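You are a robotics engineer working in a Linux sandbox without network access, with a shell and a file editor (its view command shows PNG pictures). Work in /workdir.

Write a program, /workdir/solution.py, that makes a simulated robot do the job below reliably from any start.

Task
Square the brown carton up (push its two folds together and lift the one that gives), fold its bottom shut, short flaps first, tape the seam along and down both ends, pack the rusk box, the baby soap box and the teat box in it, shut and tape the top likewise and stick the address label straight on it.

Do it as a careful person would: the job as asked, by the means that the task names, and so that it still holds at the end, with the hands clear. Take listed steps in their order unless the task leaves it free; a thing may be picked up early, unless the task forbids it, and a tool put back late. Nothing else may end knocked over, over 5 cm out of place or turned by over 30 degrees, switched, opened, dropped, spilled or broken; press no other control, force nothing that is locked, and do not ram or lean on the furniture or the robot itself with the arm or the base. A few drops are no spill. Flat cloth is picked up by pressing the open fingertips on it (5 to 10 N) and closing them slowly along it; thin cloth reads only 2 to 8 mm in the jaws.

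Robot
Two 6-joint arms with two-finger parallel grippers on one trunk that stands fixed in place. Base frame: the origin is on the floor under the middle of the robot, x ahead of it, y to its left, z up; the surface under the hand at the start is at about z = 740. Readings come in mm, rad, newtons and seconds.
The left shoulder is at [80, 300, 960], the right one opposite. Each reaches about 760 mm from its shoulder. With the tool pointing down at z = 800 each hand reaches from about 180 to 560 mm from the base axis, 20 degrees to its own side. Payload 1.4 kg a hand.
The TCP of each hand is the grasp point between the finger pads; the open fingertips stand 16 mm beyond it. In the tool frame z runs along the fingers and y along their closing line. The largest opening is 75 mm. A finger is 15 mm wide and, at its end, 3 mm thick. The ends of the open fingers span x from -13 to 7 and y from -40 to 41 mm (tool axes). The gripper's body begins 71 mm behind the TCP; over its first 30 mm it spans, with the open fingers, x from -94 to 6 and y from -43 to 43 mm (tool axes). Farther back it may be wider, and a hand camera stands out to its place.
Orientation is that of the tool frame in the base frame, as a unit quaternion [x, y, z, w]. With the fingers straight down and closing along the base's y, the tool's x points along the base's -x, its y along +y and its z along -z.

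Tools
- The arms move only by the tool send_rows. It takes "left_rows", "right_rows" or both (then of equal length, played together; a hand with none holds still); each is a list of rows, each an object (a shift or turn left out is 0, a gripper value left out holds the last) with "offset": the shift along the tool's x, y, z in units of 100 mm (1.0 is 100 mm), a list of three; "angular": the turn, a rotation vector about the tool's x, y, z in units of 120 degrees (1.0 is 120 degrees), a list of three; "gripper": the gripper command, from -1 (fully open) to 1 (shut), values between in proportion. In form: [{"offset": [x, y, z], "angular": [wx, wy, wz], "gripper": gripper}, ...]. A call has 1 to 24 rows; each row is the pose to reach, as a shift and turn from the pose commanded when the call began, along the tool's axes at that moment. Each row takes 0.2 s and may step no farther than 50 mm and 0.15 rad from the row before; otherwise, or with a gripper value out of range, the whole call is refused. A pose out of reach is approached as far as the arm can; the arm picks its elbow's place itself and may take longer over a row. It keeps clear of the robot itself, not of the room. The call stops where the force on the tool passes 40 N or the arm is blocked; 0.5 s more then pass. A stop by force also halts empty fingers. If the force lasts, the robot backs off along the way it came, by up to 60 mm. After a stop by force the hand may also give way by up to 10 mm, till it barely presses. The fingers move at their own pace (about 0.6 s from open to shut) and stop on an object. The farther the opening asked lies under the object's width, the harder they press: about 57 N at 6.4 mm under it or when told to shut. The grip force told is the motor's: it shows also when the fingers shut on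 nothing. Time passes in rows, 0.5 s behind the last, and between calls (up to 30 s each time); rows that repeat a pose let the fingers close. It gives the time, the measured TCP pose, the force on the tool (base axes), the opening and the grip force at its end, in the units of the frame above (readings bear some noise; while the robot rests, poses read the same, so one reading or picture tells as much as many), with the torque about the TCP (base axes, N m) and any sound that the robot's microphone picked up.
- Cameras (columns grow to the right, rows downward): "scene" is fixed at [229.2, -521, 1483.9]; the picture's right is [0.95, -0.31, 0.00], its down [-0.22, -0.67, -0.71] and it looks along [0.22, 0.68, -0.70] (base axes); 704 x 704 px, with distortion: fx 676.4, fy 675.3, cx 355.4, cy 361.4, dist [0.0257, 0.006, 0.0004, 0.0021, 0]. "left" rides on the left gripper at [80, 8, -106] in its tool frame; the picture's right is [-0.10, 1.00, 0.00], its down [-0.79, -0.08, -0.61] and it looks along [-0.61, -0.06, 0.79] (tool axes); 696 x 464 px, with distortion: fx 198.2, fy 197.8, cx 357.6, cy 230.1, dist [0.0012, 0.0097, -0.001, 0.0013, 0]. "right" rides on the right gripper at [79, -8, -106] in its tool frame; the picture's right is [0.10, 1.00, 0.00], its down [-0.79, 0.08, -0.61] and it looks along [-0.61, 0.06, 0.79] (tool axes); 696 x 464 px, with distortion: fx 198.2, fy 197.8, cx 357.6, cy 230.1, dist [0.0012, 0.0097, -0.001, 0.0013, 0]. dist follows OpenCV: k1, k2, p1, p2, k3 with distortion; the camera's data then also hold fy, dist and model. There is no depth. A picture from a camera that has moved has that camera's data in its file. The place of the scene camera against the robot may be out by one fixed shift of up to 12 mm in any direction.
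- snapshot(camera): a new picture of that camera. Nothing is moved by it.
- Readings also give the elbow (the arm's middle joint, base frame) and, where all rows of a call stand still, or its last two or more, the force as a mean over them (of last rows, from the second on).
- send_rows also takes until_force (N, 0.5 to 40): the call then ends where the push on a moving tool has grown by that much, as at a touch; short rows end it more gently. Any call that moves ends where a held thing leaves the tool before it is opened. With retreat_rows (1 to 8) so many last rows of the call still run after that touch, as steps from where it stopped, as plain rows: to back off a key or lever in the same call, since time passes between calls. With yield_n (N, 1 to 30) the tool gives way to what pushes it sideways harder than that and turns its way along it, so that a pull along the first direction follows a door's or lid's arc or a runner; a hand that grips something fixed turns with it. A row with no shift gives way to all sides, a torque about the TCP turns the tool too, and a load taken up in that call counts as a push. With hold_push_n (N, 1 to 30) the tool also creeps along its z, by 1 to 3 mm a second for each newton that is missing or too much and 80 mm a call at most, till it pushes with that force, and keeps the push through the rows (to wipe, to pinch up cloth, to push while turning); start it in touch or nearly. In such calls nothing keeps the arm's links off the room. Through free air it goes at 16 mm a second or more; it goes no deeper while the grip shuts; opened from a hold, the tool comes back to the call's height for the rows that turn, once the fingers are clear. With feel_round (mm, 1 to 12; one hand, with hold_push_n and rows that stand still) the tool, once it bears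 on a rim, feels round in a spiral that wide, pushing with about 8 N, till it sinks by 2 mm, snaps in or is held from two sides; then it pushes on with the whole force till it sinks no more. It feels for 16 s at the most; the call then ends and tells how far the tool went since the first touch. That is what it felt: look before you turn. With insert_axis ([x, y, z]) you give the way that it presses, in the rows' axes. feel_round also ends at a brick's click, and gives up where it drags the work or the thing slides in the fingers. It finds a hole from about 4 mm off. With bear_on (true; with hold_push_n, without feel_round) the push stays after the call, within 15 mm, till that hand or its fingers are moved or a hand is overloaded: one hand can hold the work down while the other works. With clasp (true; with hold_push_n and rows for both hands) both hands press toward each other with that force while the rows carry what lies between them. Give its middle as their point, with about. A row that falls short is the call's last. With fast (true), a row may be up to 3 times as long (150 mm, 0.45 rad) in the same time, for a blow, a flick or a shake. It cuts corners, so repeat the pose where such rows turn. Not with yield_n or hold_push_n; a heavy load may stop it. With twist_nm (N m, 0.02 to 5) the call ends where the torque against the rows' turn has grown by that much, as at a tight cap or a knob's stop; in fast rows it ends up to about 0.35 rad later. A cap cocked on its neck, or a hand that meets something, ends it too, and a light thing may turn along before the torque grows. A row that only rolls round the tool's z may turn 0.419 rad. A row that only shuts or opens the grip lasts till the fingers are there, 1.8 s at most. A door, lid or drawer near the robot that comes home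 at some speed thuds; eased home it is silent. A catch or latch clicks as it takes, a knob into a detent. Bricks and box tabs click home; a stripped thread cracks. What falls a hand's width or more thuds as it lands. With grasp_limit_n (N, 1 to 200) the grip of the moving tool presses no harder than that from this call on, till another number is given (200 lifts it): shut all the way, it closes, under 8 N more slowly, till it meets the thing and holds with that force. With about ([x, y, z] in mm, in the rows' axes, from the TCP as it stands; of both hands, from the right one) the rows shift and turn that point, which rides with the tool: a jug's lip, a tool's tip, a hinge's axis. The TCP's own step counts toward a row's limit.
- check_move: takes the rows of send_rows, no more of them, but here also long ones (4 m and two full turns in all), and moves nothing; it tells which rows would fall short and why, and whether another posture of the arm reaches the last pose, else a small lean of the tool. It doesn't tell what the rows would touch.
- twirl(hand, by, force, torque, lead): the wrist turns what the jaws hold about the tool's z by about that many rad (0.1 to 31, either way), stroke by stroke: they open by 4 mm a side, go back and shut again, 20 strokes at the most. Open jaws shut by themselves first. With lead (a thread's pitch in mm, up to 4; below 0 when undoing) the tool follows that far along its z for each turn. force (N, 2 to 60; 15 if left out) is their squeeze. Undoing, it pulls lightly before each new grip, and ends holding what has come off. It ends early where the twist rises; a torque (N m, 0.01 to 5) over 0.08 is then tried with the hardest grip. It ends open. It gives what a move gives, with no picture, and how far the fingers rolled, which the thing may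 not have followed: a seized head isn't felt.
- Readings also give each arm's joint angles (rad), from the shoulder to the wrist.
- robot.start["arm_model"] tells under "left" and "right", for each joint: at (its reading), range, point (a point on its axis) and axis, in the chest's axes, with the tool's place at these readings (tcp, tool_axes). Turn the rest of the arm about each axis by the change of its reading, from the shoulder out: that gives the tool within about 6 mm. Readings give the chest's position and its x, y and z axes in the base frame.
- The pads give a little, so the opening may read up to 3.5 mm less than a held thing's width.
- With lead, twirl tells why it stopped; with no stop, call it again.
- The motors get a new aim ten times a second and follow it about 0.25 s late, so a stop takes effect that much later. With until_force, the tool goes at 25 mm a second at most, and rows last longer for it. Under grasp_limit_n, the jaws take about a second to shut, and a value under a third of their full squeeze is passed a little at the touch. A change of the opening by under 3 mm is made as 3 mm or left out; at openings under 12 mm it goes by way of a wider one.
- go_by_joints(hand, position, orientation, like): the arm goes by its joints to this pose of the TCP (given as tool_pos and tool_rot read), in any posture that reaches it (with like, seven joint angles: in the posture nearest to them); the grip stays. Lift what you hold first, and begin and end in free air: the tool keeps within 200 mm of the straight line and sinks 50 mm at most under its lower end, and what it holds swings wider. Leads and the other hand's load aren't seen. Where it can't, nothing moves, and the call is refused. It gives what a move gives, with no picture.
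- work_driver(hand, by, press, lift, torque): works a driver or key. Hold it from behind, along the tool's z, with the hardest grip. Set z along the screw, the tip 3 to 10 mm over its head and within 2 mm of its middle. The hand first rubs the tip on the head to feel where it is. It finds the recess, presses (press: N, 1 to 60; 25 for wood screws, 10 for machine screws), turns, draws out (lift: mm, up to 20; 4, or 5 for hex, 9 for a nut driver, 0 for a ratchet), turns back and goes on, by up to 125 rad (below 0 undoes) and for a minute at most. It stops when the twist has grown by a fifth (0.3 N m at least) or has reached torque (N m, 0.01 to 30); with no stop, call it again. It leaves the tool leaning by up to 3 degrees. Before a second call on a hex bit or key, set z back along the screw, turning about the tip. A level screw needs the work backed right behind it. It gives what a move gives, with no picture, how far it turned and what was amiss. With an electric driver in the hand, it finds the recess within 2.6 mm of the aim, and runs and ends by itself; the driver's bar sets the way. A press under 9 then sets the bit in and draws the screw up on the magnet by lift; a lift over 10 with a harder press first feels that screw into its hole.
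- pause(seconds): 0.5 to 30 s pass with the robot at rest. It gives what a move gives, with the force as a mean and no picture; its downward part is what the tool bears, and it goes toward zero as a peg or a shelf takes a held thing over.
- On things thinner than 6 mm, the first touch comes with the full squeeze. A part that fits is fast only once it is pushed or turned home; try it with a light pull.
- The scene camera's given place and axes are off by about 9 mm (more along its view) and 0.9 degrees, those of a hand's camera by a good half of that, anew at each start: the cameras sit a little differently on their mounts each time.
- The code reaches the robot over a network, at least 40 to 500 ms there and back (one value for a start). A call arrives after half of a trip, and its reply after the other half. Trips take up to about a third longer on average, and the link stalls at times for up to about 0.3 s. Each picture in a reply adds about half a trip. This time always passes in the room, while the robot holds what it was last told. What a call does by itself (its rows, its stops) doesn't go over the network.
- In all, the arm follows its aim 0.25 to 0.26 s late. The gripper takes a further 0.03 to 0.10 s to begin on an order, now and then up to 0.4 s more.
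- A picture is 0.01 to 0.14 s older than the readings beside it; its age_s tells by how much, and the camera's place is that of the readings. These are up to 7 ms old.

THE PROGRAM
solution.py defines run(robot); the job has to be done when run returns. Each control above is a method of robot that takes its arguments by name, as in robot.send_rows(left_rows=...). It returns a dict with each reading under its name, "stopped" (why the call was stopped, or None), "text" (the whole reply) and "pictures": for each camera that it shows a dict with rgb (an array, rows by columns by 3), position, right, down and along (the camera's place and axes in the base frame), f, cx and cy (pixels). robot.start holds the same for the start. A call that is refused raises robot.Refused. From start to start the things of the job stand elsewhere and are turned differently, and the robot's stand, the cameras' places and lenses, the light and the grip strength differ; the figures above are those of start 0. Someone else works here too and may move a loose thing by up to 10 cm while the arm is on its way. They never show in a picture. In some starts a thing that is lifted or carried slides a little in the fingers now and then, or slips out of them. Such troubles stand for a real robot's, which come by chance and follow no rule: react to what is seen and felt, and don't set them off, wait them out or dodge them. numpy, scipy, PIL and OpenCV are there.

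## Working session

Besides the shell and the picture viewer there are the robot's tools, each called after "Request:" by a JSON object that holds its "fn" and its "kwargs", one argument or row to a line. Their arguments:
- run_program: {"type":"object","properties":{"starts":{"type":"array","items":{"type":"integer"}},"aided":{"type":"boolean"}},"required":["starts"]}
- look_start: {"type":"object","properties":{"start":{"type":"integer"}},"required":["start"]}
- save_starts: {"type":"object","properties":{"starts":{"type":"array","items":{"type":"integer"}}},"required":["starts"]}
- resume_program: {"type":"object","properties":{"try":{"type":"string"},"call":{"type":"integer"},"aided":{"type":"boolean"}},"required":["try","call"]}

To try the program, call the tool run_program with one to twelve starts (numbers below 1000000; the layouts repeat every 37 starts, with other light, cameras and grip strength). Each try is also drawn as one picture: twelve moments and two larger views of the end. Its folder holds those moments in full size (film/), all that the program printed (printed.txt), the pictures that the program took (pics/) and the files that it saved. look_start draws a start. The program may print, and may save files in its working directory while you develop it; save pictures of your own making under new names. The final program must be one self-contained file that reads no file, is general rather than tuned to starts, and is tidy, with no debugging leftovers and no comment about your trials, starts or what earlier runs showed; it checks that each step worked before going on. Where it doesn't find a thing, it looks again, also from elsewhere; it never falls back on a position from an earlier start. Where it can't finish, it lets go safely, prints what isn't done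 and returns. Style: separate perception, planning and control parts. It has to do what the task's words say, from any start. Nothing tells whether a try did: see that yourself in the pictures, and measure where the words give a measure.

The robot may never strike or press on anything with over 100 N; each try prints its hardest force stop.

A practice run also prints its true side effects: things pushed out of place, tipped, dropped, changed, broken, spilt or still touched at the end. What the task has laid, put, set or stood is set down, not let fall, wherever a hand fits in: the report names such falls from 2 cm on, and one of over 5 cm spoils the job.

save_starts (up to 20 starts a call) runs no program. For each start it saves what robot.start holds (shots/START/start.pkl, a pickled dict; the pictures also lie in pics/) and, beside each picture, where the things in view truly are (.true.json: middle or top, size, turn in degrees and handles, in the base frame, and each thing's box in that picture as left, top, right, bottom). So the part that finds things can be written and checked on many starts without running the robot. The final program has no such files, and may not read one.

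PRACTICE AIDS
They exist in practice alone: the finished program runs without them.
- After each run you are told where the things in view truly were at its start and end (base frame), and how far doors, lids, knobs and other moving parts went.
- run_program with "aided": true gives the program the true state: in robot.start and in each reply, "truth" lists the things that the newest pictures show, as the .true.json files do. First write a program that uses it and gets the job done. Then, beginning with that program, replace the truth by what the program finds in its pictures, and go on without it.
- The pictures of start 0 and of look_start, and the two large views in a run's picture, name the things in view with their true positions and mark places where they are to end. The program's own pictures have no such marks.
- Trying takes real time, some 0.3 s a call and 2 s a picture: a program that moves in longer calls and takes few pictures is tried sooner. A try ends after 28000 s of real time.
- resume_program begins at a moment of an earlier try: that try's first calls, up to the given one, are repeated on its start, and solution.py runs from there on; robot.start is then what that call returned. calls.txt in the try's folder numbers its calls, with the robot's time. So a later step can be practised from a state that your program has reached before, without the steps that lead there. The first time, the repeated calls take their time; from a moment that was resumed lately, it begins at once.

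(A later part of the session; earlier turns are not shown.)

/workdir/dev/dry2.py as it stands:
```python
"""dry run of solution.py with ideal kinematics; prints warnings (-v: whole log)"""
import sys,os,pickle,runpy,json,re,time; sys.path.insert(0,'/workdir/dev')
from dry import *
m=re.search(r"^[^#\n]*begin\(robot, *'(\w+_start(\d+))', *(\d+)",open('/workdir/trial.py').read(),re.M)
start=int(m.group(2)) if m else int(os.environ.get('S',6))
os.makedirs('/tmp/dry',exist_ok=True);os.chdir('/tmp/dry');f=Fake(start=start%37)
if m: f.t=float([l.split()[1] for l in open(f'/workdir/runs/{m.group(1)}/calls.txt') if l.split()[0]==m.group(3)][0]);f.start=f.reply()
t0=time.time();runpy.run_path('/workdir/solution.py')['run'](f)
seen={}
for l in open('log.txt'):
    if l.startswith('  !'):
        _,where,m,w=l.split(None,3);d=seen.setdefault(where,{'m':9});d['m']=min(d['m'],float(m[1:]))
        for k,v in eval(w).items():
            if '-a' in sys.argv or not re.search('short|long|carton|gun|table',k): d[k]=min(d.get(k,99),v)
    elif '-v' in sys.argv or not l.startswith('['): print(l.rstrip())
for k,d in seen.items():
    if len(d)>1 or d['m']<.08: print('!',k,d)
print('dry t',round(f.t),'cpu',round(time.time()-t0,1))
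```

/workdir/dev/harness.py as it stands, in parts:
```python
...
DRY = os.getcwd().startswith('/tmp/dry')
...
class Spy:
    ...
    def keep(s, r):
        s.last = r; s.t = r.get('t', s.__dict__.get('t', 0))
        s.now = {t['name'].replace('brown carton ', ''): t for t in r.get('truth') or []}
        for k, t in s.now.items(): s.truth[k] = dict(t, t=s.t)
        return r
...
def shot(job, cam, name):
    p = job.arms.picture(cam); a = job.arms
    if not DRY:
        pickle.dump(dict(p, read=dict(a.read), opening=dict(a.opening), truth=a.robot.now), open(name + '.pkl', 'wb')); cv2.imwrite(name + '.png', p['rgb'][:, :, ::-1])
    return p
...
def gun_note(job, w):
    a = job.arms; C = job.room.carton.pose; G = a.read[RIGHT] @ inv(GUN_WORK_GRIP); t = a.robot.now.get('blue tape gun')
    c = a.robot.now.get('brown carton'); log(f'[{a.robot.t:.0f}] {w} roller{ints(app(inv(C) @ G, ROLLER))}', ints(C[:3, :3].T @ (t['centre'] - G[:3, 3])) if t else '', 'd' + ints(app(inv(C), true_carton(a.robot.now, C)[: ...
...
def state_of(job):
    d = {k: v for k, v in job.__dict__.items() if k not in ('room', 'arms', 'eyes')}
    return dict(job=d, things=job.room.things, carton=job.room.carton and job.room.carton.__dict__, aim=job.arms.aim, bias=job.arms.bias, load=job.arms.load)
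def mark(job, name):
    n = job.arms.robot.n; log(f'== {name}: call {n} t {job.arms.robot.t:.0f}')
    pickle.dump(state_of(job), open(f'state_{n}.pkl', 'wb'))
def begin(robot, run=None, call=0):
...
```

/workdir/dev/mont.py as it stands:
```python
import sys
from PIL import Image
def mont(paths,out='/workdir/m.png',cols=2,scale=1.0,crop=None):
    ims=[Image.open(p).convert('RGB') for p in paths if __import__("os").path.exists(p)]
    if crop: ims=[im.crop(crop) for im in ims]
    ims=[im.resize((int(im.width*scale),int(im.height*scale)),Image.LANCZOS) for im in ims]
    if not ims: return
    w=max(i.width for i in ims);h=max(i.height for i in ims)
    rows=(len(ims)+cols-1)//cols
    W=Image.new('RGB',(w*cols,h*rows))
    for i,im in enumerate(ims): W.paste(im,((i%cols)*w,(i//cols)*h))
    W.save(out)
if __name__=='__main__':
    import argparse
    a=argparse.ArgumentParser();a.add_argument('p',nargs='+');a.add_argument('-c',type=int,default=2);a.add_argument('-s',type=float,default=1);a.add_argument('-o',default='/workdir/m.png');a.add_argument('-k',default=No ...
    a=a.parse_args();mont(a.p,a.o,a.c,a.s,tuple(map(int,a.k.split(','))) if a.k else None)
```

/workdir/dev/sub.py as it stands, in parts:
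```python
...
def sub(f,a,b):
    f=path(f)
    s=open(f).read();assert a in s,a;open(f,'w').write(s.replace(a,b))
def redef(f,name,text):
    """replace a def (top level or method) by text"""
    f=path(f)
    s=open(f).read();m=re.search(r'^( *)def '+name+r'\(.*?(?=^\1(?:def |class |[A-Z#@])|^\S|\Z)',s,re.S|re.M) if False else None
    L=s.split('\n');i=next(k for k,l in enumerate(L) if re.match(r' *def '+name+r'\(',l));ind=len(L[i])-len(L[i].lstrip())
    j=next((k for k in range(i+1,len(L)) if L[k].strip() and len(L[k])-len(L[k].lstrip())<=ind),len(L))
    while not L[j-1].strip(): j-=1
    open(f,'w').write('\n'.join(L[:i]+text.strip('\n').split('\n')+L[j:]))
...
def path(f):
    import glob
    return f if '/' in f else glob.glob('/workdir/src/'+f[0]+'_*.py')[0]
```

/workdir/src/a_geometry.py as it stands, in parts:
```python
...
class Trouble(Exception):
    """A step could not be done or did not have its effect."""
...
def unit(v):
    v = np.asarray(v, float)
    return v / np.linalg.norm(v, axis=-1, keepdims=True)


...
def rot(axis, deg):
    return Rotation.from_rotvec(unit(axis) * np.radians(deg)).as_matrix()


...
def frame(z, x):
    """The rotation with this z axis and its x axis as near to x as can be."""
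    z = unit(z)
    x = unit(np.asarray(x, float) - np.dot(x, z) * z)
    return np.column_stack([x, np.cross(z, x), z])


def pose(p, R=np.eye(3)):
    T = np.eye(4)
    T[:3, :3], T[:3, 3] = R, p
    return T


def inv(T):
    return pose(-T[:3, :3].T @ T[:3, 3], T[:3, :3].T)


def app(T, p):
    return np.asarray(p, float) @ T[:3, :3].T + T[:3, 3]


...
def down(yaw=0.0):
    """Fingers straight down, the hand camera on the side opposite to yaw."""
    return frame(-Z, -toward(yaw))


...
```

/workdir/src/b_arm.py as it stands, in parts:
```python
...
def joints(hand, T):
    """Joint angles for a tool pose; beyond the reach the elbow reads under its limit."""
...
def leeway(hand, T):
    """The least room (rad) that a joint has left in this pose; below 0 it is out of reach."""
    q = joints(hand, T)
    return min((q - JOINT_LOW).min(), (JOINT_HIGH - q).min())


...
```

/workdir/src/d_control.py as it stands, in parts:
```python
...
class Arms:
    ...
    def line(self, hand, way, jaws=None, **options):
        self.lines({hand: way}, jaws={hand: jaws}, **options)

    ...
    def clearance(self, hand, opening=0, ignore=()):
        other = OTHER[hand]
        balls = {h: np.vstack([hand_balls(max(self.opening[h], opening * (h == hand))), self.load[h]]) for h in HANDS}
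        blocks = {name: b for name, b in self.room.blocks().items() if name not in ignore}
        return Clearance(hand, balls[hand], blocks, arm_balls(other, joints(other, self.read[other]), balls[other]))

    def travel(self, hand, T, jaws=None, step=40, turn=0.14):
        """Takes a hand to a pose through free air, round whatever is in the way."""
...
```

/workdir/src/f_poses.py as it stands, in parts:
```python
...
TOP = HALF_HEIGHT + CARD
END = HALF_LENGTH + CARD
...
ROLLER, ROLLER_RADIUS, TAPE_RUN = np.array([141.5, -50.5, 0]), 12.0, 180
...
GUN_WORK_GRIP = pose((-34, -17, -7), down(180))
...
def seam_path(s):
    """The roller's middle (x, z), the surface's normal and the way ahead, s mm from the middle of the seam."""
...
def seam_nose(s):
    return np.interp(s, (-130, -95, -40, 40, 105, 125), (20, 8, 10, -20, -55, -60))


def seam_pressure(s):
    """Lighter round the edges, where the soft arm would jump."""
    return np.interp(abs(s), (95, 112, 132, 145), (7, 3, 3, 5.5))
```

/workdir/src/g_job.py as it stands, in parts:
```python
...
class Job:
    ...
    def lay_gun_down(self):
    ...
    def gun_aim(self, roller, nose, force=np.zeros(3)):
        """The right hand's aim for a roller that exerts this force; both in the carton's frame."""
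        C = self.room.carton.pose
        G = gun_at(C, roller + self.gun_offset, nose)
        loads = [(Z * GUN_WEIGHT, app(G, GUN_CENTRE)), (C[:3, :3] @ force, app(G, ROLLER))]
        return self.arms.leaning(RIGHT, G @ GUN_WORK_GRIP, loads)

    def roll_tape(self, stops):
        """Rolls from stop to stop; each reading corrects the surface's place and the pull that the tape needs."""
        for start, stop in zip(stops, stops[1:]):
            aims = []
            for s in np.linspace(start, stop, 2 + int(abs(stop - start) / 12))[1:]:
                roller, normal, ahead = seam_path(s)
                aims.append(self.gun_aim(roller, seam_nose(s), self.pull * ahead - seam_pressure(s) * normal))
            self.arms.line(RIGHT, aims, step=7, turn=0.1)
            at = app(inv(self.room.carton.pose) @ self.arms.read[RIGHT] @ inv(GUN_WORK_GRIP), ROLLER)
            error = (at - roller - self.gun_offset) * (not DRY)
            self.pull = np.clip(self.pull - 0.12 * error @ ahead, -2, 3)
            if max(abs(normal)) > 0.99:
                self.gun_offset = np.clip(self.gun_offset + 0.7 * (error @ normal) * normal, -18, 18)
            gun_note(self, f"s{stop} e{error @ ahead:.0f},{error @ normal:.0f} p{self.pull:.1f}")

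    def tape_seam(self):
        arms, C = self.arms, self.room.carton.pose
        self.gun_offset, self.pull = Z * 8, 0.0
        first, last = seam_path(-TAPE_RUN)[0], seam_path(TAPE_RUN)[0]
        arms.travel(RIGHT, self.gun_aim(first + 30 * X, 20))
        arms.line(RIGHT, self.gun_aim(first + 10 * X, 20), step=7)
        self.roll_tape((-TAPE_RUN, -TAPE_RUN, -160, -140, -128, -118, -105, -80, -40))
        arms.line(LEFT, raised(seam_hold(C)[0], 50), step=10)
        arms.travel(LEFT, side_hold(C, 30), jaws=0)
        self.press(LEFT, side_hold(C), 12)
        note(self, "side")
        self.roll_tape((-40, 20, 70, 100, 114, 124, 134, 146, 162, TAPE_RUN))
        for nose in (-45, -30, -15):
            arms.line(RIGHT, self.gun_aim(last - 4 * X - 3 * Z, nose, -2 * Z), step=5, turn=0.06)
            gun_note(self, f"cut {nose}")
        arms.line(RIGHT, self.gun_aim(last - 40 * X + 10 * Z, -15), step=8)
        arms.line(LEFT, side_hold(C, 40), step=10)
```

```bash
cd /workdir; cat dev/harness.py dev/lab.py dev/build.sh dev/sub.py dev/last.sh; cat src/h*.py
```

```text
# ---- development harness (not part of the final program)
import os, sys, pickle, builtins, traceback
DRY = os.getcwd().startswith('/tmp/dry')
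np.set_printoptions(precision=1, suppress=True, linewidth=200)
LOG = open('log.txt', 'w')
def log(*a): builtins.print(*a, file=LOG, flush=True)
def ints(v): return str(np.round(v).astype(int).tolist()).replace(' ', '')
class Spy:
    def __init__(s, robot, n): s.r = robot; s.n = n; s.start = s.last = robot.start; s.Refused = robot.Refused; s.truth = {}; s.keep(robot.start)
    def keep(s, r):
        s.last = r; s.t = r.get('t', s.__dict__.get('t', 0))
        s.now = {t['name'].replace('brown carton ', ''): t for t in r.get('truth') or []}
        for k, t in s.now.items(): s.truth[k] = dict(t, t=s.t)
        return r
    def __getattr__(s, name):
        def call(**k):
            s.n += 1
            return s.keep(getattr(s.r, name)(**k))
        return call
def shot(job, cam, name):
    p = job.arms.picture(cam); a = job.arms
    if not DRY:
        pickle.dump(dict(p, read=dict(a.read), opening=dict(a.opening), truth=a.robot.now), open(name + '.pkl', 'wb')); cv2.imwrite(name + '.png', p['rgb'][:, :, ::-1])
    return p
def true_carton(T, guess):
    if not ('left wall' in T and 'right wall' in T):
        c = T.get('brown carton')
        if not c: return None
        d = toward(c['yaw']); d = d * np.sign(d @ guess[:3, 0]); n = np.cross(Z, d); m = np.array(c['centre'])
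        return pose(m + n * 76.75 * np.sign(n @ (guess[:3, 3] - m)), frame(Z, d))
    a, c = [np.array(T[k]['centre']) for k in ('left wall', 'right wall')]; d = toward(T['brown carton']['yaw']) if 'brown carton' in T else unit((c - a) * [1, 1, 0])
    return pose((a + c) / 2, frame(Z, d * np.sign(d @ guess[:3, 0])))
def note(job, tag='', snap=None, cam='scene'):
    a = job.arms; s = a.robot
    if snap: shot(job, cam, snap)
    T = s.now; ab = lambda k: ''.join(w[0] for w in k.split()[:2]); out = []
    if DRY: T = {}
    for h in HANDS:
        F = a.push(h); e = tip_of(a.read[h]) - tip_of(a.aim[h])
        if np.linalg.norm(e) > 3: out.append(f'{h[0].upper()}e{ints(e)}F{ints(F)}')
    out += [f'w{a.opening[h]:.1f}' for h in HANDS if 'pinch' in str(tag)]
    out += [f"{ab(k)}={T[k]['now']:.0f}" for k in sorted(T) if ('flap' in k and abs(T[k]['now']) > 3) or k == 'left wall']
    c = T.get('brown carton')
    if c and job.room.carton and c['tilt'] > 60:
        C = job.room.carton.pose; D = true_carton(T, C)
        out.append(f"d{ints(app(inv(C), D[:3, 3]))} {wrap(facing(D) - facing(C)):.1f}deg t{c['tilt']}")
    elif c: out.append(f"{ints(c['centre'])} y{c['yaw']:.0f} t{c['tilt']}")
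    log(f'[{s.t:.0f}] {tag}', *out, *a.heard[getattr(a, 'told', 0):]); a.told = len(a.heard)
def gun_note(job, w):
    a = job.arms; C = job.room.carton.pose; G = a.read[RIGHT] @ inv(GUN_WORK_GRIP); t = a.robot.now.get('blue tape gun')
    c = a.robot.now.get('brown carton'); log(f'[{a.robot.t:.0f}] {w} roller{ints(app(inv(C) @ G, ROLLER))}', ints(C[:3, :3].T @ (t['centre'] - G[:3, 3])) if t else '', 'd' + ints(app(inv(C), true_carton(a.robot.now, C)[:3, 3])) if c else '', *[l[7:] for l in a.heard[getattr(a, 'told', 0):]]); a.told = len(a.heard)
class TruthEyes:
    def __init__(s, arms): s.arms = arms
    def find_carton(s, carton):
        if DRY: return
        for cam in ('scene', 'left', 'right'):
            s.arms.picture(cam); T = s.arms.robot.now
            if 'left wall' in T and 'right wall' in T: break
        D = true_carton(T, carton.pose); D[2, 3] = carton.pose[2, 3]; carton.pose = D; carton.skew = (90 - T['left wall']['now']) * (1 if carton.other_end_open else -1)
    def thing(s, name, cam, guess=None):
        if DRY and guess is not None: return guess
        s.arms.picture(cam); t = s.arms.robot.truth[name]
        return pose(t['centre'], rot(Z, t['yaw']))
Eyes = globals().get('Eyes', TruthEyes)
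def state_of(job):
    d = {k: v for k, v in job.__dict__.items() if k not in ('room', 'arms', 'eyes')}
    return dict(job=d, things=job.room.things, carton=job.room.carton and job.room.carton.__dict__, aim=job.arms.aim, bias=job.arms.bias, load=job.arms.load)
def mark(job, name):
    n = job.arms.robot.n; log(f'== {name}: call {n} t {job.arms.robot.t:.0f}')
    pickle.dump(state_of(job), open(f'state_{n}.pkl', 'wb'))
def begin(robot, run=None, call=0):
    job = Job(Spy(robot, call))
    f = f'/workdir/runs/{run}/state_{call}.pkl'
    if run and os.path.exists(f):
        st = pickle.load(open(f, 'rb')); job.__dict__.update(st['job']); job.room.things = st['things']
        if st['carton']: job.room.carton = Carton(None, 0); job.room.carton.__dict__.update(st['carton'])
        job.arms.aim, job.arms.bias, job.arms.load = st['aim'], st['bias'], st['load']
    elif run:
        for t, c in pickle.load(open(f'/workdir/runs/{run}/cmds.pkl', 'rb')):
            if t <= job.arms.robot.t + .05: job.arms.aim = dict(c)
    if DRY:
        if run: job.arms.robot.r.T = dict(job.arms.aim); job.arms.read = dict(job.arms.aim)
        play = job.arms.play
        def checked(paths, jaws=None, **k):
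            a = job.arms; n = max(map(len, paths.values())); w = {}; m = 9; keep = dict(a.read)
            for i in range(n):
                a.read.update({h: p[min(i, len(p) - 1)] for h, p in paths.items()})
                for h in paths:
                    op = dict(a.opening)
                    if (jaws or {}).get(h) is not None and i > 2: a.opening[h] = jaws[h]
                    c = a.clearance(h); a.opening = op; m = min(m, leeway(h, a.read[h]))
                    for nm, v in zip(c.names, c(joints(h, a.read[h]))[0]): w[h[0] + ':' + nm] = min(w.get(h[0] + ':' + nm, 99), v)
            a.read = keep; w = {k: round(float(v)) for k, v in w.items() if v < 8}
            if w or m < .06:
                f = sys._getframe()
                while not isinstance(f.f_locals.get('self'), Job) and f.f_code.co_name != 'trial': f = f.f_back
                log(f'  ! {f.f_code.co_name}:{f.f_lineno} m{m:.2f} {w}')
            return play(paths, jaws, **k)
        job.arms.play = checked
    return job
def things6(job):
    for k, c, size, yaw in (('rusk', (286, 178, 760), (125, 55, 40), -86), ('soap', (391, 177, 756), (85, 55, 32), -88), ('teat', (388, 361, 760), (90, 48, 40), 9), ('feeder', (546, 190, 777), (118, 120, 75), 0), ('label', (520, 190, 815), (114, 76, 1), 0), ('gun', (414, -451, 769), GUN_SIZE, -6)):
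        job.room.things[k] = block(pose(c, rot(Z, yaw)), size)
    job.room.things['leaflet'] = block(pose((712, -66, 872), rot(Y, 28)), (6, 420, 300))
def run(robot):
    try: trial(robot)
    except Exception: log(''.join(l for l in traceback.format_exc().splitlines(True) if 'solution.py' in l or not l.startswith(' ')))
from lib import *
exec(open('/workdir/dev/harness.py').read().split('def things6')[1].split('def run')[0].join(['def things6','']))
def scene(on,spot=None,psi=None,**flaps):
    class J: pass
    C=carton_pose(spot or WORK_SPOT,psi or WORK_HEADING,on);j=J();j.room=room=Room();things6(j);room.carton=Carton(C,on)
    room.carton.flaps.update({k.replace('_',' '):v for k,v in flaps.items()});return C,room
def qd(h,T): return np.degrees(joints(h,T)).round().astype(int).tolist()
PARK=pose((380,-430,920),down(0))
#!/bin/bash
# build.sh: src + harness + trial.py -> solution.py ; with args also a dry run
cd /workdir; for f in src/[a-h]_*.py dev/harness.py trial.py; do cat $f; echo; echo; done > solution.py
python3 dev/dry2.py "$@"
import re
def sub(f,a,b):
    f=path(f)
    s=open(f).read();assert a in s,a;open(f,'w').write(s.replace(a,b))
def redef(f,name,text):
    """replace a def (top level or method) by text"""
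    f=path(f)
    s=open(f).read();m=re.search(r'^( *)def '+name+r'\(.*?(?=^\1(?:def |class |[A-Z#@])|^\S|\Z)',s,re.S|re.M) if False else None
    L=s.split('\n');i=next(k for k,l in enumerate(L) if re.match(r' *def '+name+r'\(',l));ind=len(L[i])-len(L[i].lstrip())
    j=next((k for k in range(i+1,len(L)) if L[k].strip() and len(L[k])-len(L[k].lstrip())<=ind),len(L))
    while not L[j-1].strip(): j-=1
    open(f,'w').write('\n'.join(L[:i]+text.strip('\n').split('\n')+L[j:]))
def add(f,text):
    f=path(f);s=open(f).read().rstrip('\n');open(f,'w').write(s+'\n'+text.rstrip('\n')+'\n')
def path(f):
    import glob
    return f if '/' in f else glob.glob('/workdir/src/'+f[0]+'_*.py')[0]
#!/bin/bash
rm -f /workdir/m.png; d=$(ls -d /workdir/runs/*/ | sort -V | tail -1); cd $d; echo $d; cat log.txt; cat printed.txt | tail -8
if [ $# -gt 0 ]; then set -- $(eval echo "$@"); python3 /workdir/dev/mont.py "$@"; fi
tail -1 calls.txt | cut -c1-40cat: 'src/h*.py': No such file or directory
```

```bash
cd /workdir; cat > trial.py <<'E'
def look(job, hand, eye, at, name):
    """puts a hand camera at eye looking at 'at'"""
    best = None
    for back in (0, 30, 60, 90):
      for up in (0, 30, 60):
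        e = np.asarray(eye) + unit(np.subtract(eye, at)) * back + Z * up
        for r in range(0, 360, 15):
          for off in (0, -20, 20):
            d = unit(np.subtract(at, e)); K = pose(e, rot(d, r) @ frame(d, Z) @ rot(Y, off)); T = K @ inv(pose((80, 0, -106), frame((-.61, 0, .79), X)))
            m = leeway(hand, T)
            if m < .1: continue
            c = job.arms.clearance(hand)(joints(hand, T)).min()
            if c > 20 and (best is None or m > best[0]): best = m, T
        if best: break
      if best: break
    job.arms.travel(hand, best[1]); shot(job, hand, name)
def trial(robot):
    job = begin(robot, '056_start6', 158); arms = job.arms; C = job.room.carton.pose
    job.tape_seam(); mark(job, 'taped')
    job.lay_gun_down(); mark(job, 'laid')
    look(job, LEFT, app(C, (-210, 0, 150)), app(C, (-110, 0, 30)), 'near'); arms.travel(LEFT, pose((300, 350, 1000), down(0)))
    look(job, RIGHT, app(C, (190, -70, 130)), app(C, (110, 0, 30)), 'far'); mark(job, 'looked')
E
dev/build.sh
```

```text
== taped: call 185 t 361
== laid: call 190 t 374
== looked: call 196 t 393
dry t 393 cpu 1.4
```

Request:
{"fn": "resume_program", "kwargs": {
  "try": "056_start6",
  "call": 158,
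  "aided": true
}}

```text
start 6: the program ran to its end; ended at 398 s after 38 calls; force stops 0; side effects: none; picture: runs/057_start6/film.png
truly, at the start (base frame, mm): brown carton middle [386.0, -45.0, 742.0], turned -90.0 degrees; rusk box middle [286.0, 178.0, 760.0], turned -86.0 degrees; brown carton inside top [341.0, -45.0, 818.0], turned -90.0 degrees; baby soap box middle [391.0, 177.0, 756.0], turned -88.0 degrees; teat box middle [388.0, 361.0, 760.0], turned -171.0 degrees; address label middle [520.0, 190.0, 815.0], turned -90.0 degrees; brown carton left bottom flap middle [301.0, -10.0, 748.0], turned to 0.0 degrees (shut 90.0, open 0.0); brown carton front bottom flap middle [297.0, -45.0, 742.0], turned to 0.0 degrees (shut 90.0, open 0.0); brown carton left wall middle [386.0, -10.0, 748.0], turned to 2.0 degrees (shut 90.0, open 0.0); brown carton back bottom flap middle [297.0, -195.0, 751.0], turned to 0.0 degrees (shut 90.0, open 0.0); brown carton back wall middle [386.0, -195.0, 751.0], turned to 178.0 degrees (shut 90.0, open 0.0); brown carton left top flap middle [471.0, -10.0, 748.0], turned to 0.0 degrees (shut 90.0, open 0.0); brown carton right bottom flap middle [301.0, -230.0, 744.0], turned to -0.0 degrees (shut 90.0, open 0.0); brown carton front top flap middle [475.0, -45.0, 742.0], turned to 0.0 degrees (shut 90.0, open 0.0); brown carton right wall middle [386.0, -230.0, 744.0], turned to 2.0 degrees (shut 90.0, open 0.0); label feeder middle [546.0, 190.0, 777.0], turned -90.0 degrees
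truly, at the end (base frame, mm): brown carton middle [404.0, -101.0, 866.0], turned -38.0 degrees; rusk box middle [286.0, 178.0, 760.0], turned -86.0 degrees; brown carton inside top [451.0, -41.0, 911.0], turned -38.0 degrees; baby soap box middle [391.0, 177.0, 756.0], turned -88.0 degrees; teat box middle [388.0, 361.0, 760.0], turned -171.0 degrees; address label middle [520.0, 190.0, 815.0], turned -90.0 degrees; brown carton right bottom flap middle [509.0, -86.0, 913.0], turned to 90.0 degrees (shut 90.0, open 0.0); brown carton right wall middle [539.0, -109.0, 866.0], turned to 90.2 degrees (shut 90.0, open 0.0); brown carton front bottom flap middle [427.0, -71.0, 917.0], turned to 90.3 degrees (shut 90.0, open 0.0); brown carton back bottom flap middle [474.0, -10.0, 917.0], turned to 90.3 degrees (shut 90.0, open 0.0); brown carton back wall middle [498.0, 21.0, 866.0], turned to 89.8 degrees (shut 90.0, open 0.0); brown carton left bottom flap middle [393.0, 5.0, 913.0], turned to 90.0 degrees (shut 90.0, open 0.0); brown carton right top flap middle [539.0, -109.0, 782.0], turned to -0.0 degrees (shut 90.0, open 0.0); brown carton front top flap middle [405.0, -101.0, 778.0], turned to 1.6 degrees (shut 90.0, open 0.0); brown carton left wall middle [362.0, 28.0, 866.0], turned to 90.2 degrees (shut 90.0, open 0.0); carton leaflet middle [736.0, -66.0, 873.0], turned -88.0 degrees
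truly, parts that move: brown carton left bottom flap turns from 90 (shut) to 0 (open) degrees: 0 at the start, 0 to 90.1 on the way, 90 at the end; brown carton front bottom flap turns from 90 (shut) to 0 (open) degrees: 0 at the start, -1.2 to 90.3 on the way, 90.3 at the end; brown carton left wall turns from 90 (shut) to 0 (open) degrees: 2 at the start, 2 to 92.4 on the way, 90.2 at the end; brown carton back bottom flap turns from 90 (shut) to 0 (open) degrees: 0 at the start, 0 to 90.3 on the way, 90.3 at the end; brown carton back wall turns from 90 (shut) to 0 (open) degrees: 178 at the start, 87.6 to 178 on the way, 89.8 at the end; brown carton left top flap turns from 90 (shut) to 0 (open) degrees: 0 at the start, 0 to 1.1 on the way, 1 at the end; brown carton right bottom flap turns from 90 (shut) to 0 (open) degrees: -0 at the start, -0 to 102 on the way, 90 at the end; brown carton front top flap turns from 90 (shut) to 0 (open) degrees: 0 at the start, -0.9 to 5.8 on the way, 1.6 at the end
```

```bash
cd /workdir; dev/last.sh near.png far.png -c 2 -s 1
```

```text
/workdir/runs/057_start6/
[307] s-180 e-2,-1 p0.2 roller[124,-1,12] [5,4,-10] d[-2,6,0] rip
[309] s-160 e-4,-0 p0.8 roller[125,-1,30] [5,5,-11] d[-2,6,0] rip
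[310] s-140 e-2,0 p1.0 roller[125,0,52] [4,6,-11] d[-2,6,0] rip
[312] s-128 e4,-7 p0.5 roller[116,0,68] [3,5,-11] d[-2,6,0] rip
[313] s-118 e6,-4 p-0.2 roller[110,-1,71] [2,5,-11] d[-2,6,0]
[315] s-105 e-0,-2 p-0.2 roller[104,0,72] [2,5,-10] d[-2,6,0]
[317] s-80 e-2,-2 p0.1 roller[82,0,71] [3,5,-10] d[-2,6,0] rip
[320] s-40 e-3,-0 p0.4 roller[42,0,71] [2,5,-10] d[-2,6,0] rip
[328] side Le[-4,-16,27]F[1,-2,-15] Re[0,1,7]F[-1,-1,-1] bb=90 fb=90 ft=5 lb=90 lw=90 rb=90 d[-2,1,0] -2.0deg t90
[333] s20 e-1,4 p0.6 roller[-19,4,75] [5,3,-12] d[-2,0,0] rip, rip, rip
[338] s70 e-2,2 p0.8 roller[-69,2,76] [8,2,-12] d[-2,0,0] rip, rip, rip
[342] s100 e1,-0 p0.7 roller[-102,0,75] [9,2,-12] d[-2,0,0] rip
[343] s114 e0,1 p0.7 roller[-115,0,75] [9,3,-13] d[-2,0,0] rip
[345] s124 e-7,-2 p1.5 roller[-117,-4,75] [9,3,-12] d[-2,0,0]
[346] s134 e-12,-14 p3.0 roller[-112,-4,74] [9,3,-11] d[-2,0,0]
[348] s146 e-23,-23 p3.0 roller[-93,-8,72] [7,3,-10] d[-2,0,0] rip
[350] s162 e-37,-29 p3.0 roller[-79,-8,71] [7,3,-9] d[-2,0,0] rip
[351] s180 e-52,-33 p3.0 roller[-74,-5,67] [6,4,-8] d[-2,0,0]
[354] cut -45 roller[-85,16,69] [9,3,-8] d[-2,0,0]
[357] cut -30 roller[-85,32,72] [9,4,-8] d[-2,0,0]
[360] cut -15 roller[-83,39,74] [9,2,-6] d[-2,0,0]
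== taped: call 185 t 364
== laid: call 190 t 378
== looked: call 196 t 397
196 397.2 s snapshot
```

View /workdir/m.png

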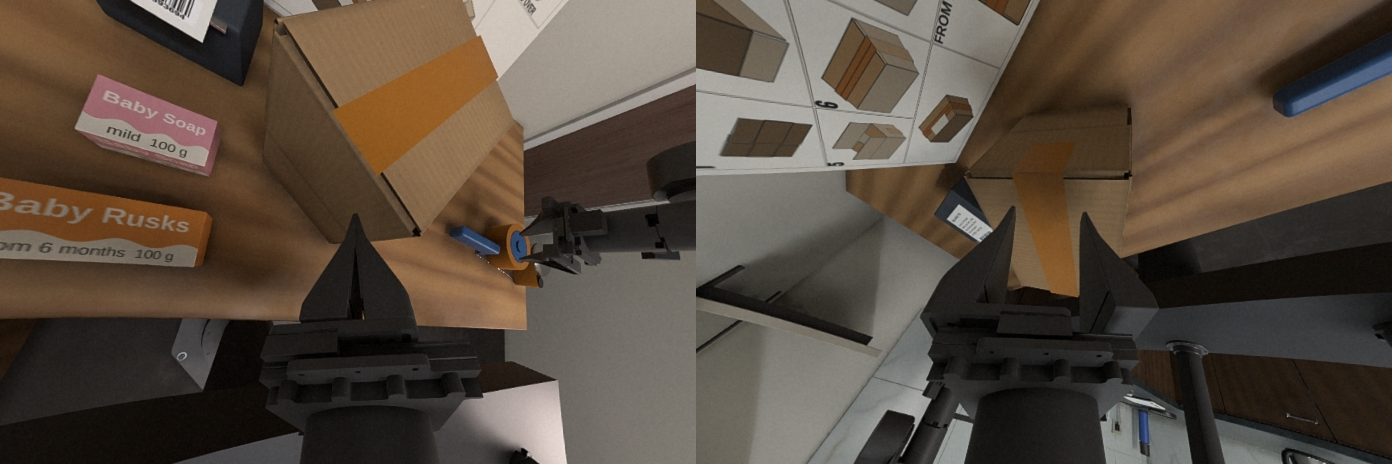

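```bash
cd /workdir; python3 - <<'E'
import sys; sys.path.insert(0,'/workdir/dev')
from sub import *
redef('g','roll_tape','''
    def roller_place(self):
        return app(inv(self.room.carton.pose) @ self.arms.read[RIGHT] @ inv(GUN_WORK_GRIP), ROLLER)

    def roll_tape(self, stops):
        """Rolls from stop to stop; each reading corrects the surface's place and the pull that the tape needs."""
        for start, stop in zip(stops, stops[1:]):
            aims = []
            for s in np.linspace(start, stop, 2 + int(abs(stop - start) / 12))[1:]:
                roller, normal, ahead = seam_path(s)
                aims.append(self.gun_aim(roller, seam_nose(s), self.pull * ahead - seam_pressure(s) * normal))
            self.arms.line(RIGHT, aims, step=7, turn=0.1)
            error = (self.roller_place() - roller - self.gun_offset) * (not DRY)
            self.pull = np.clip(self.pull - 0.12 * error @ ahead, -2, 3)
            if max(abs(normal)) > 0.99:
                self.gun_offset = np.clip(self.gun_offset + 0.7 * (error @ normal) * normal, -18, 18)
            gun_note(self, f"s{stop} e{error @ ahead:.0f},{error @ normal:.0f} p{self.pull:.1f}")

    def roll_over_edge(self):
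        """Goes on till the roller sinks at the seam's end, which tells where the wall is."""
        level = self.roller_place()[2]
        for s in range(106, 150, 7):
            self.arms.line(RIGHT, self.gun_aim(np.array([-s, 0, TOP + ROLLER_RADIUS]), seam_nose(s), -self.pull * X - 4.5 * Z), step=7, turn=0.1)
            x, _, z = self.roller_place()
            gun_note(self, f"edge {s}")
            if z < level - 6 or DRY and s > 120:
                self.gun_offset[0] = x + END + ROLLER_RADIUS * np.sqrt(1 - max(1 - (level - z) / ROLLER_RADIUS, 0) ** 2)
                return
        raise Trouble("the tape gun does not get over the carton's edge")
''')
sub('g','''        self.roll_tape((-40, 20, 70, 100, 114, 124, 134, 146, 162, TAPE_RUN))
''','''        self.roll_tape((-40, 20, 70, 96))
        self.roll_over_edge()
        self.roll_tape((132, 140, 152, 166, TAPE_RUN))
''')
E
sed -i "s/begin(robot, '056_start6', 158)/begin(robot, '056_start6', 158)/" trial.py; python3 - <<'E'
s=open('/workdir/trial.py').read()
s=s.replace("""; arms.travel(LEFT, pose((300, 350, 1000), down(0)))
    look(job, RIGHT, app(C, (190, -70, 130)), app(C, (110, 0, 30)), 'far'); mark(job, 'looked')""","")
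open('/workdir/trial.py','w').write(s)
E
dev/build.sh
```

```text
Traceback (most recent call last):
  File "/workdir/solution.py", line 888, in run
  File "/workdir/solution.py", line 910, in trial
  File "/workdir/solution.py", line 775, in tape_seam
  File "/workdir/solution.py", line 743, in roll_tape
  File "/workdir/solution.py", line 404, in line
  File "/workdir/solution.py", line 398, in lines
  File "/workdir/solution.py", line 398, in <genexpr>
  File "/workdir/solution.py", line 96, in gap
  File "/workdir/solution.py", line 53, in rotvec
numpy.linalg.LinAlgError: SVD did not converge

dry t 345 cpu 0.5/workdir/solution.py:758: RuntimeWarning: invalid value encountered in sqrt
  self.gun_offset[0] = x + END + ROLLER_RADIUS * np.sqrt(1 - max(1 - (level - z) / ROLLER_RADIUS, 0) ** 2)
numpy/linalg/_linalg.py:2431: RuntimeWarning: invalid value encountered in det
  r = _umath_linalg.det(a, signature=signature)
```

Request:
{"fn": "resume_program", "kwargs": {
  "try": "056_start6",
  "call": 158,
  "aided": true
}}

```text
start 6: the program ran to its end; ended at 392 s after 37 calls; force stops 0; side effects: none; picture: runs/058_start6/film.png
truly, at the start (base frame, mm): brown carton middle [386.0, -45.0, 742.0], turned -90.0 degrees; rusk box middle [286.0, 178.0, 760.0], turned -86.0 degrees; brown carton inside top [341.0, -45.0, 818.0], turned -90.0 degrees; baby soap box middle [391.0, 177.0, 756.0], turned -88.0 degrees; teat box middle [388.0, 361.0, 760.0], turned -171.0 degrees; address label middle [520.0, 190.0, 815.0], turned -90.0 degrees; brown carton left bottom flap middle [301.0, -10.0, 748.0], turned to 0.0 degrees (shut 90.0, open 0.0); brown carton front bottom flap middle [297.0, -45.0, 742.0], turned to 0.0 degrees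 (shut 90.0, open 0.0); brown carton left wall middle [386.0, -10.0, 748.0], turned to 2.0 degrees (shut 90.0, open 0.0); brown carton back bottom flap middle [297.0, -195.0, 751.0], turned to 0.0 degrees (shut 90.0, open 0.0); brown carton back wall middle [386.0, -195.0, 751.0], turned to 178.0 degrees (shut 90.0, open 0.0); brown carton left top flap middle [471.0, -10.0, 748.0], turned to 0.0 degrees (shut 90.0, open 0.0); brown carton right bottom flap middle [301.0, -230.0, 744.0], turned to -0.0 degrees (shut 90.0, open 0.0); brown carton front top flap middle [475.0, -45.0, 742.0], turned to 0.0 degrees (shut 90.0, open 0.0); brown carton right wall middle [386.0, -230.0, 744.0], turned to 2.0 degrees (shut 90.0, open 0.0); label feeder middle [546.0, 190.0, 777.0], turned -90.0 degrees
truly, at the end (base frame, mm): brown carton middle [405.0, -103.0, 866.0], turned -37.0 degrees; rusk box middle [286.0, 178.0, 760.0], turned -86.0 degrees; brown carton inside top [452.0, -42.0, 911.0], turned -37.0 degrees; baby soap box middle [391.0, 177.0, 756.0], turned -88.0 degrees; teat box middle [388.0, 361.0, 760.0], turned -171.0 degrees; address label middle [520.0, 190.0, 815.0], turned -90.0 degrees; brown carton left wall middle [363.0, 26.0, 866.0], turned to 90.2 degrees (shut 90.0, open 0.0); brown carton left bottom flap middle [393.0, 3.0, 913.0], turned to 90.0 degrees (shut 90.0, open 0.0); blue tape gun middle [398.0, -439.0, 769.0], turned -96.0 degrees; brown carton left top flap middle [363.0, 26.0, 782.0], turned to 1.0 degrees (shut 90.0, open 0.0); brown carton front bottom flap middle [428.0, -73.0, 917.0], turned to 90.2 degrees (shut 90.0, open 0.0); brown carton back bottom flap middle [475.0, -11.0, 917.0], turned to 90.3 degrees (shut 90.0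, open 0.0); brown carton back wall middle [498.0, 19.0, 866.0], turned to 89.8 degrees (shut 90.0, open 0.0); brown carton front top flap middle [406.0, -102.0, 778.0], turned to 1.6 degrees (shut 90.0, open 0.0); brown carton right bottom flap middle [510.0, -87.0, 913.0], turned to 90.0 degrees (shut 90.0, open 0.0); brown carton right wall middle [540.0, -110.0, 866.0], turned to 90.2 degrees (shut 90.0, open 0.0)
truly, parts that move: brown carton left bottom flap turns from 90 (shut) to 0 (open) degrees: 0 at the start, 0 to 90.1 on the way, 90 at the end; brown carton front bottom flap turns from 90 (shut) to 0 (open) degrees: 0 at the start, 0 to 90.3 on the way, 90.2 at the end; brown carton left wall turns from 90 (shut) to 0 (open) degrees: 2 at the start, 2 to 90.3 on the way, 90.2 at the end; brown carton back bottom flap turns from 90 (shut) to 0 (open) degrees: 0 at the start, 0 to 90.3 on the way, 90.3 at the end; brown carton back wall turns from 90 (shut) to 0 (open) degrees: 178 at the start, 89.7 to 178 on the way, 89.8 at the end; brown carton left top flap turns from 90 (shut) to 0 (open) degrees: 0 at the start, 0 to 1 on the way, 1 at the end; brown carton right bottom flap turns from 90 (shut) to 0 (open) degrees: -0 at the start, -0 to 90 on the way, 90 at the end; brown carton front top flap turns from 90 (shut) to 0 (open) degrees: 0 at the start, 0 to 5.9 on the way, 1.6 at the end
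```

```bash
cd /workdir; dev/last.sh near.png -c 1 -s 1 | tail -22
```

```text
[313] s-118 e10,-6 p-0.5 roller[105,-2,71] [2,5,-11] d[-2,6,0]
[315] s-105 e-1,-3 p-0.4 roller[105,0,71] [2,5,-11] d[-2,6,0] rip
[318] s-80 e-4,-1 p0.0 roller[83,1,71] [3,5,-10] d[-2,6,0] rip
[320] s-40 e-2,-0 p0.3 roller[42,1,71] [2,5,-10] d[-2,6,0] rip
[328] side Le[-4,-16,27]F[1,-1,-15] Re[0,2,6]F[-1,-2,-1] bb=90 fb=90 ft=5 lb=90 lw=90 rb=90 d[-2,0,0] -2.0deg t90
[334] s20 e-4,4 p0.8 roller[-17,6,74] [5,3,-11] d[-2,0,0] rip, rip, rip
[339] s70 e0,2 p0.7 roller[-71,3,76] [7,2,-12] d[-2,0,0] rip, rip, rip
[342] s96 e0,-0 p0.7 roller[-97,-1,75] [9,2,-11] d[-2,0,0] rip
[344] edge 106 roller[-106,0,75] [10,3,-12] d[-2,0,0] rip
[345] edge 113 roller[-113,0,75] [10,3,-12] d[-2,0,0]
[346] edge 120 roller[-122,1,74] [9,2,-12] d[-2,0,0]
[348] edge 127 roller[-138,-2,55] [8,2,-14] d[-2,0,0]
[349] s140 e5,-4 p0.2 roller[-134,-5,50] [5,2,-13] d[-2,0,0]
[350] s152 e2,-2 p-0.1 roller[-133,-3,41] [5,3,-12] d[-1,0,0] rip
[352] s166 e2,-1 p-0.3 roller[-132,-2,27] [5,3,-13] d[-1,0,0]
[353] s180 e2,-1 p-0.6 roller[-132,-1,13] [5,3,-13] d[0,0,0] rip
[356] cut -45 roller[-140,-4,2] [7,2,-15] d[0,0,0]
[359] cut -30 roller[-143,-3,3] [4,1,-15] d[0,0,0]
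[362] cut -15 roller[-153,5,14] [2,3,-15] d[0,0,0]
== taped: call 187 t 366
== laid: call 192 t 382
195 391.2 s snapshot
```

View /workdir/m.png

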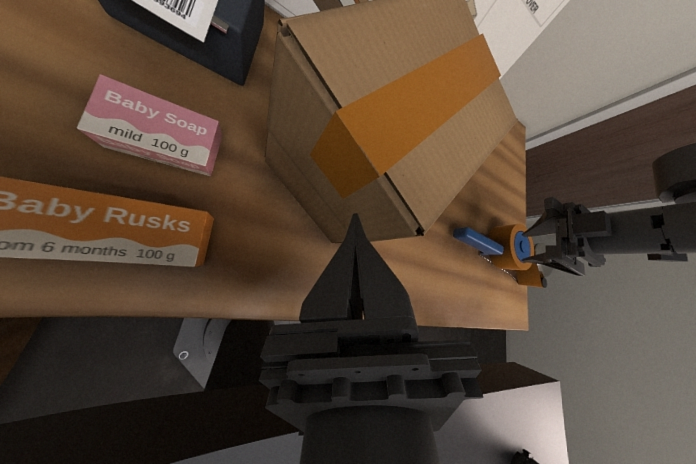

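```bash
cd /workdir/runs/058_start6; ls; tail -16 calls.txt | cut -c1-200; grep -l "snap" ../*/log.txt; grep -h -B4 -A2 "snap" ../0[34]*/log.txt | tail -50
```

```text
calls.txt
film
film.png
log.txt
near.pkl
near.png
pics
printed.txt
solution.py
state_187.pkl
state_192.pkl
180 350.3 s send_rows
181 351.8 s send_rows
182 353.4 s send_rows
183 355.7 s send_rows
184 358.6 s send_rows
185 361.6 s send_rows
186 363.8 s send_rows
187 366.1 s send_rows
188 372.1 s send_rows
189 374.6 s send_rows
190 377.8 s send_rows
191 379.9 s send_rows
192 381.6 s send_rows
193 387.5 s send_rows
194 390.8 s send_rows
195 391.2 s snapshot
../039_start6/log.txt
[331] cut-45 roller [323.4  80.6 873.8] nose [  1.  -39.7 -41.3] axis [-57.3  -1.2  -0.2] F [ 0.3  7.6 -5.5] tq [ 2.4  0.1 -1.1] true-read [ 3.5 -3.5 -9. ] [  2.3  -1.7 -11.7] ['stops so far: 1, the hardest at 42 N']
[331]  Le[ 4 -2 -2] Re[-1  1 -5] bb=88 fb=90 ft=-4 lt=1 lw=88 rb=90 [250, -58, 866] y-88 t90
[334] cut-30 roller [322.3  79.3 875.2] nose [  0.4 -27.9 -50. ] axis [-57.3  -1.    0.1] F [ 1.3  9.1 -6. ] tq [-1.  -0.2 -3.1] true-read [ 4.  -3.  -9.2] [  2.9  -1.4 -10.8] ['stops so far: 1, the hardest at 42 N']
[334]  Le[ 4 -2 -2] Re[-1  0 -4] bb=88 fb=90 ft=-4 lt=1 lw=88 rb=90 [250, -58, 866] y-88 t90
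[338] cut-15 roller [321.8  78.9 876.4] nose [  0.2 -14.6 -55.4] axis [-57.3  -1.3   0.2] F [ 1.7  6.6 -3.5] tq [-2.5  0.4 -2.8] true-read [ 4.5 -2.4 -8.7] [  3.2  -0.7 -10. ] ['heard: snap', 'stops so far: 1, the hardest at 42 N']
[338]  Le[ 4 -2 -2] Re[-2  2 -4] bb=88 fb=90 ft=-4 lt=1 lw=88 rb=90 [251, -74, 866] y-88 t90
```

```bash
cd /workdir; python3 - <<'E'
import sys; sys.path.insert(0,'/workdir/dev')
from sub import *
H='/workdir/dev/harness.py'
sub(H,'''            s.n += 1
            return s.keep(getattr(s.r, name)(**k))
''','''            job = s.__dict__.get('job')
            if job and not DRY: os.makedirs('st', exist_ok=True); pickle.dump(state_of(job), open(f'st/{s.n}.pkl', 'wb'))
            s.n += 1; r = s.keep(getattr(s.r, name)(**k)); f = sys._getframe(); who = []
            while f:
                if isinstance(f.f_locals.get('self'), Job) or f.f_code.co_name == 'trial': who.append(f'{f.f_code.co_name}:{f.f_lineno}')
                f = f.f_back
            builtins.print(s.n, f'{s.t:.0f}', name, *who[:2], r.get('stopped') or '', *[l for l in r.get('text', '').split('\\n') if l.startswith('heard')], file=CALLS, flush=True)
            return r
''')
sub(H,"LOG = open('log.txt', 'w')","LOG = open('log.txt', 'w'); CALLS = open('who.txt', 'w')")
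sub(H,'''    f = f'/workdir/runs/{run}/state_{call}.pkl'
''','''    f = f'/workdir/runs/{run}/state_{call}.pkl'; job.arms.robot.job = job
    if not os.path.exists(f): f = f'/workdir/runs/{run}/st/{call}.pkl'
''')
sub('g','np.sqrt(1 - max(1 - (level - z) / ROLLER_RADIUS, 0) ** 2)','np.sqrt(1 - np.clip(1 - (level - z) / ROLLER_RADIUS, 0, 1) ** 2)')
E
dev/build.sh; ls runs/039_start6/ runs/039_start6/film
```

```text
== taped: call 187 t 363
== laid: call 192 t 377
dry t 386 cpu 1.8
runs/039_start6/:
calls.txt
cmds.pkl
data.pkl
film
film.png
l0.pkl
l0.png
l1.pkl
l1.png
l2.pkl
l2.png
l3.pkl
l3.png
log.txt
pics
printed.txt
s0.pkl
s0.png
s1.pkl
s1.png
s2.pkl
s2.png
s3.pkl
s3.png
solution.py

runs/039_start6/film:
00_276s.png
01_293s.png
02_293s.png
03_301s.png
04_319s.png
05_319s.png
06_319s.png
07_319s.png
08_323s.png
09_327s.png
10_327s.png
11_338s.png
```

```bash
cd /workdir; ls runs/03*/*.png runs/04*/*.png | grep -v film.png | tr '\n' ' '
```

```text
runs/031_start6/s0.png runs/031_start6/s1.png runs/031_start6/s2.png runs/031_start6/s3.png runs/031_start6/s4.png runs/031_start6/s5.png runs/031_start6/s6.png runs/031_start6/s7.png runs/031_start6/s8.png runs/032_start6/s0.png runs/032_start6/s12.png runs/032_start6/s2.png runs/032_start6/s3.png runs/032_start6/s4.png runs/032_start6/s5.png runs/032_start6/s6.png runs/032_start6/s8.png runs/032_start6/s9.png runs/033_start6/s0.png runs/033_start6/s2.png runs/033_start6/s3.png runs/033_start6/s4.png runs/033_start6/s6.png runs/033_start6/s9.png runs/034_start6/s0.png runs/034_start6/s1.png runs/034_start6/s2.png runs/034_start6/s3.png runs/034_start6/s4.png runs/034_start6/s5.png runs/034_start6/s6.png runs/034_start6/s7.png runs/035_start6/s0.png runs/035_start6/s1.png runs/035_start6/s2.png runs/035_start6/s3.png runs/035_start6/s4.png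 runs/035_start6/s5.png runs/035_start6/s6.png runs/035_start6/s7.png runs/035_start6/s8.png runs/036_start6/s0.png runs/036_start6/s1.png runs/036_start6/s2.png runs/037_start6/l0.png runs/037_start6/r0.png runs/037_start6/s0.png runs/037_start6/s1.png runs/038_start6/l0.png runs/038_start6/s0.png runs/038_start6/s1.png runs/038_start6/s2.png runs/038_start6/s3.png runs/039_start6/l0.png runs/039_start6/l1.png runs/039_start6/l2.png runs/039_start6/l3.png runs/039_start6/s0.png runs/039_start6/s1.png runs/039_start6/s2.png runs/039_start6/s3.png runs/040_start6/l0.png runs/040_start6/l1.png runs/040_start6/s0.png runs/040_start6/s1.png runs/041_start6/a135.png runs/041_start6/a22.png runs/041_start6/a90.png runs/041_start6/b12.png runs/041_start6/b40.png runs/041_start6/b85.png runs/041_start6/short.png runs/043_start6/A58.png runs/043_start6/a12.png runs/043_start6/a163.png runs/043_start6/a92.png runs/043_start6/b12.png runs/043_start6/b88.png runs/043_start6/held.png runs/043_start6/land.png runs/043_start6/short.png runs/044_start6/a12.png runs/044_start6/a92.png runs/045_start6/a32.png runs/045_start6/a92.png runs/046_start6/A58.png runs/046_start6/far_short.png runs/046_start6/held.png runs/046_start6/land.png runs/046_start6/near_long.png runs/046_start6/near_short.png runs/049_start6/near_short.png 
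```

```bash
cd /workdir; python3 - <<'E'
import cv2,numpy as np
a=[cv2.imread(f'runs/039_start6/{n}.png') for n in ('l1','l2','l3')]
cv2.imwrite('m.png',np.hstack([cv2.resize(x[60:400,180:560],None,fx=1.3,fy=1.3) for x in a]))
E
sed -n '/def trial\|def run/,$p' runs/039_start6/solution.py | tail -30 | cut -c1-260
```

```text
def run(robot):
    logto();b=Bot(robot);restore(b,'038_start6')
    C=pose((327,-53.5,866.5),rot(Z,-89));u=C[:3,1];t=-C[:3,0]
    b.held['right']=np.c_[app(inv(GRIP),gun_balls()[:,:3]),gun_balls()[:,3]]
    E=np.array([-1,0,11.])
    def g(x,z,beta,F=(0,0,0)): return guncmd(app(C,(x,0,z))+E,beta,u,np.array(F,float))
    b.go('right',g(40,66,10,2*t-7*Z),step=8);gunlog(b,'top');clog(b)
    b.go('left',[hold(C,30,0,30),hold(C,60,0,90)],step=8);clog(b,'left off','s0')
    b.go('left',hold(C,200,0,90),step=25);swing(b,{'left':pose((350,540,880),rot(X,-35)@rot(Y,-20)@down(-50))});b.snap('left','l0')
    b.go('right',g(-40,66,-20,2*t-7*Z),step=8);gunlog(b,'top2');clog(b)
    b.go('right',g(-105,66,-55,2*t-7*Z),step=8);gunlog(b,'end');clog(b,'','s1')
    b.go('right',[g(-116,65,-58,1*t-5*Z),g(-124,58,-60,-3*Z),g(-125.5,45,-60,-t-2*Z)],step=4);gunlog(b,'corner');clog(b,'','s2');b.snap('left','l1')
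    b.go('right',g(-125.5,5,-60,-t-2*Z),step=4);gunlog(b,'down');clog(b,'','s3');b.snap('left','l2')
    for be in (-45,-30,-15): b.go('right',g(-130,0,be,-2*Z),step=4,turn=.06);gunlog(b,f'cut{be}');clog(b)
    b.snap('left','l3')
```

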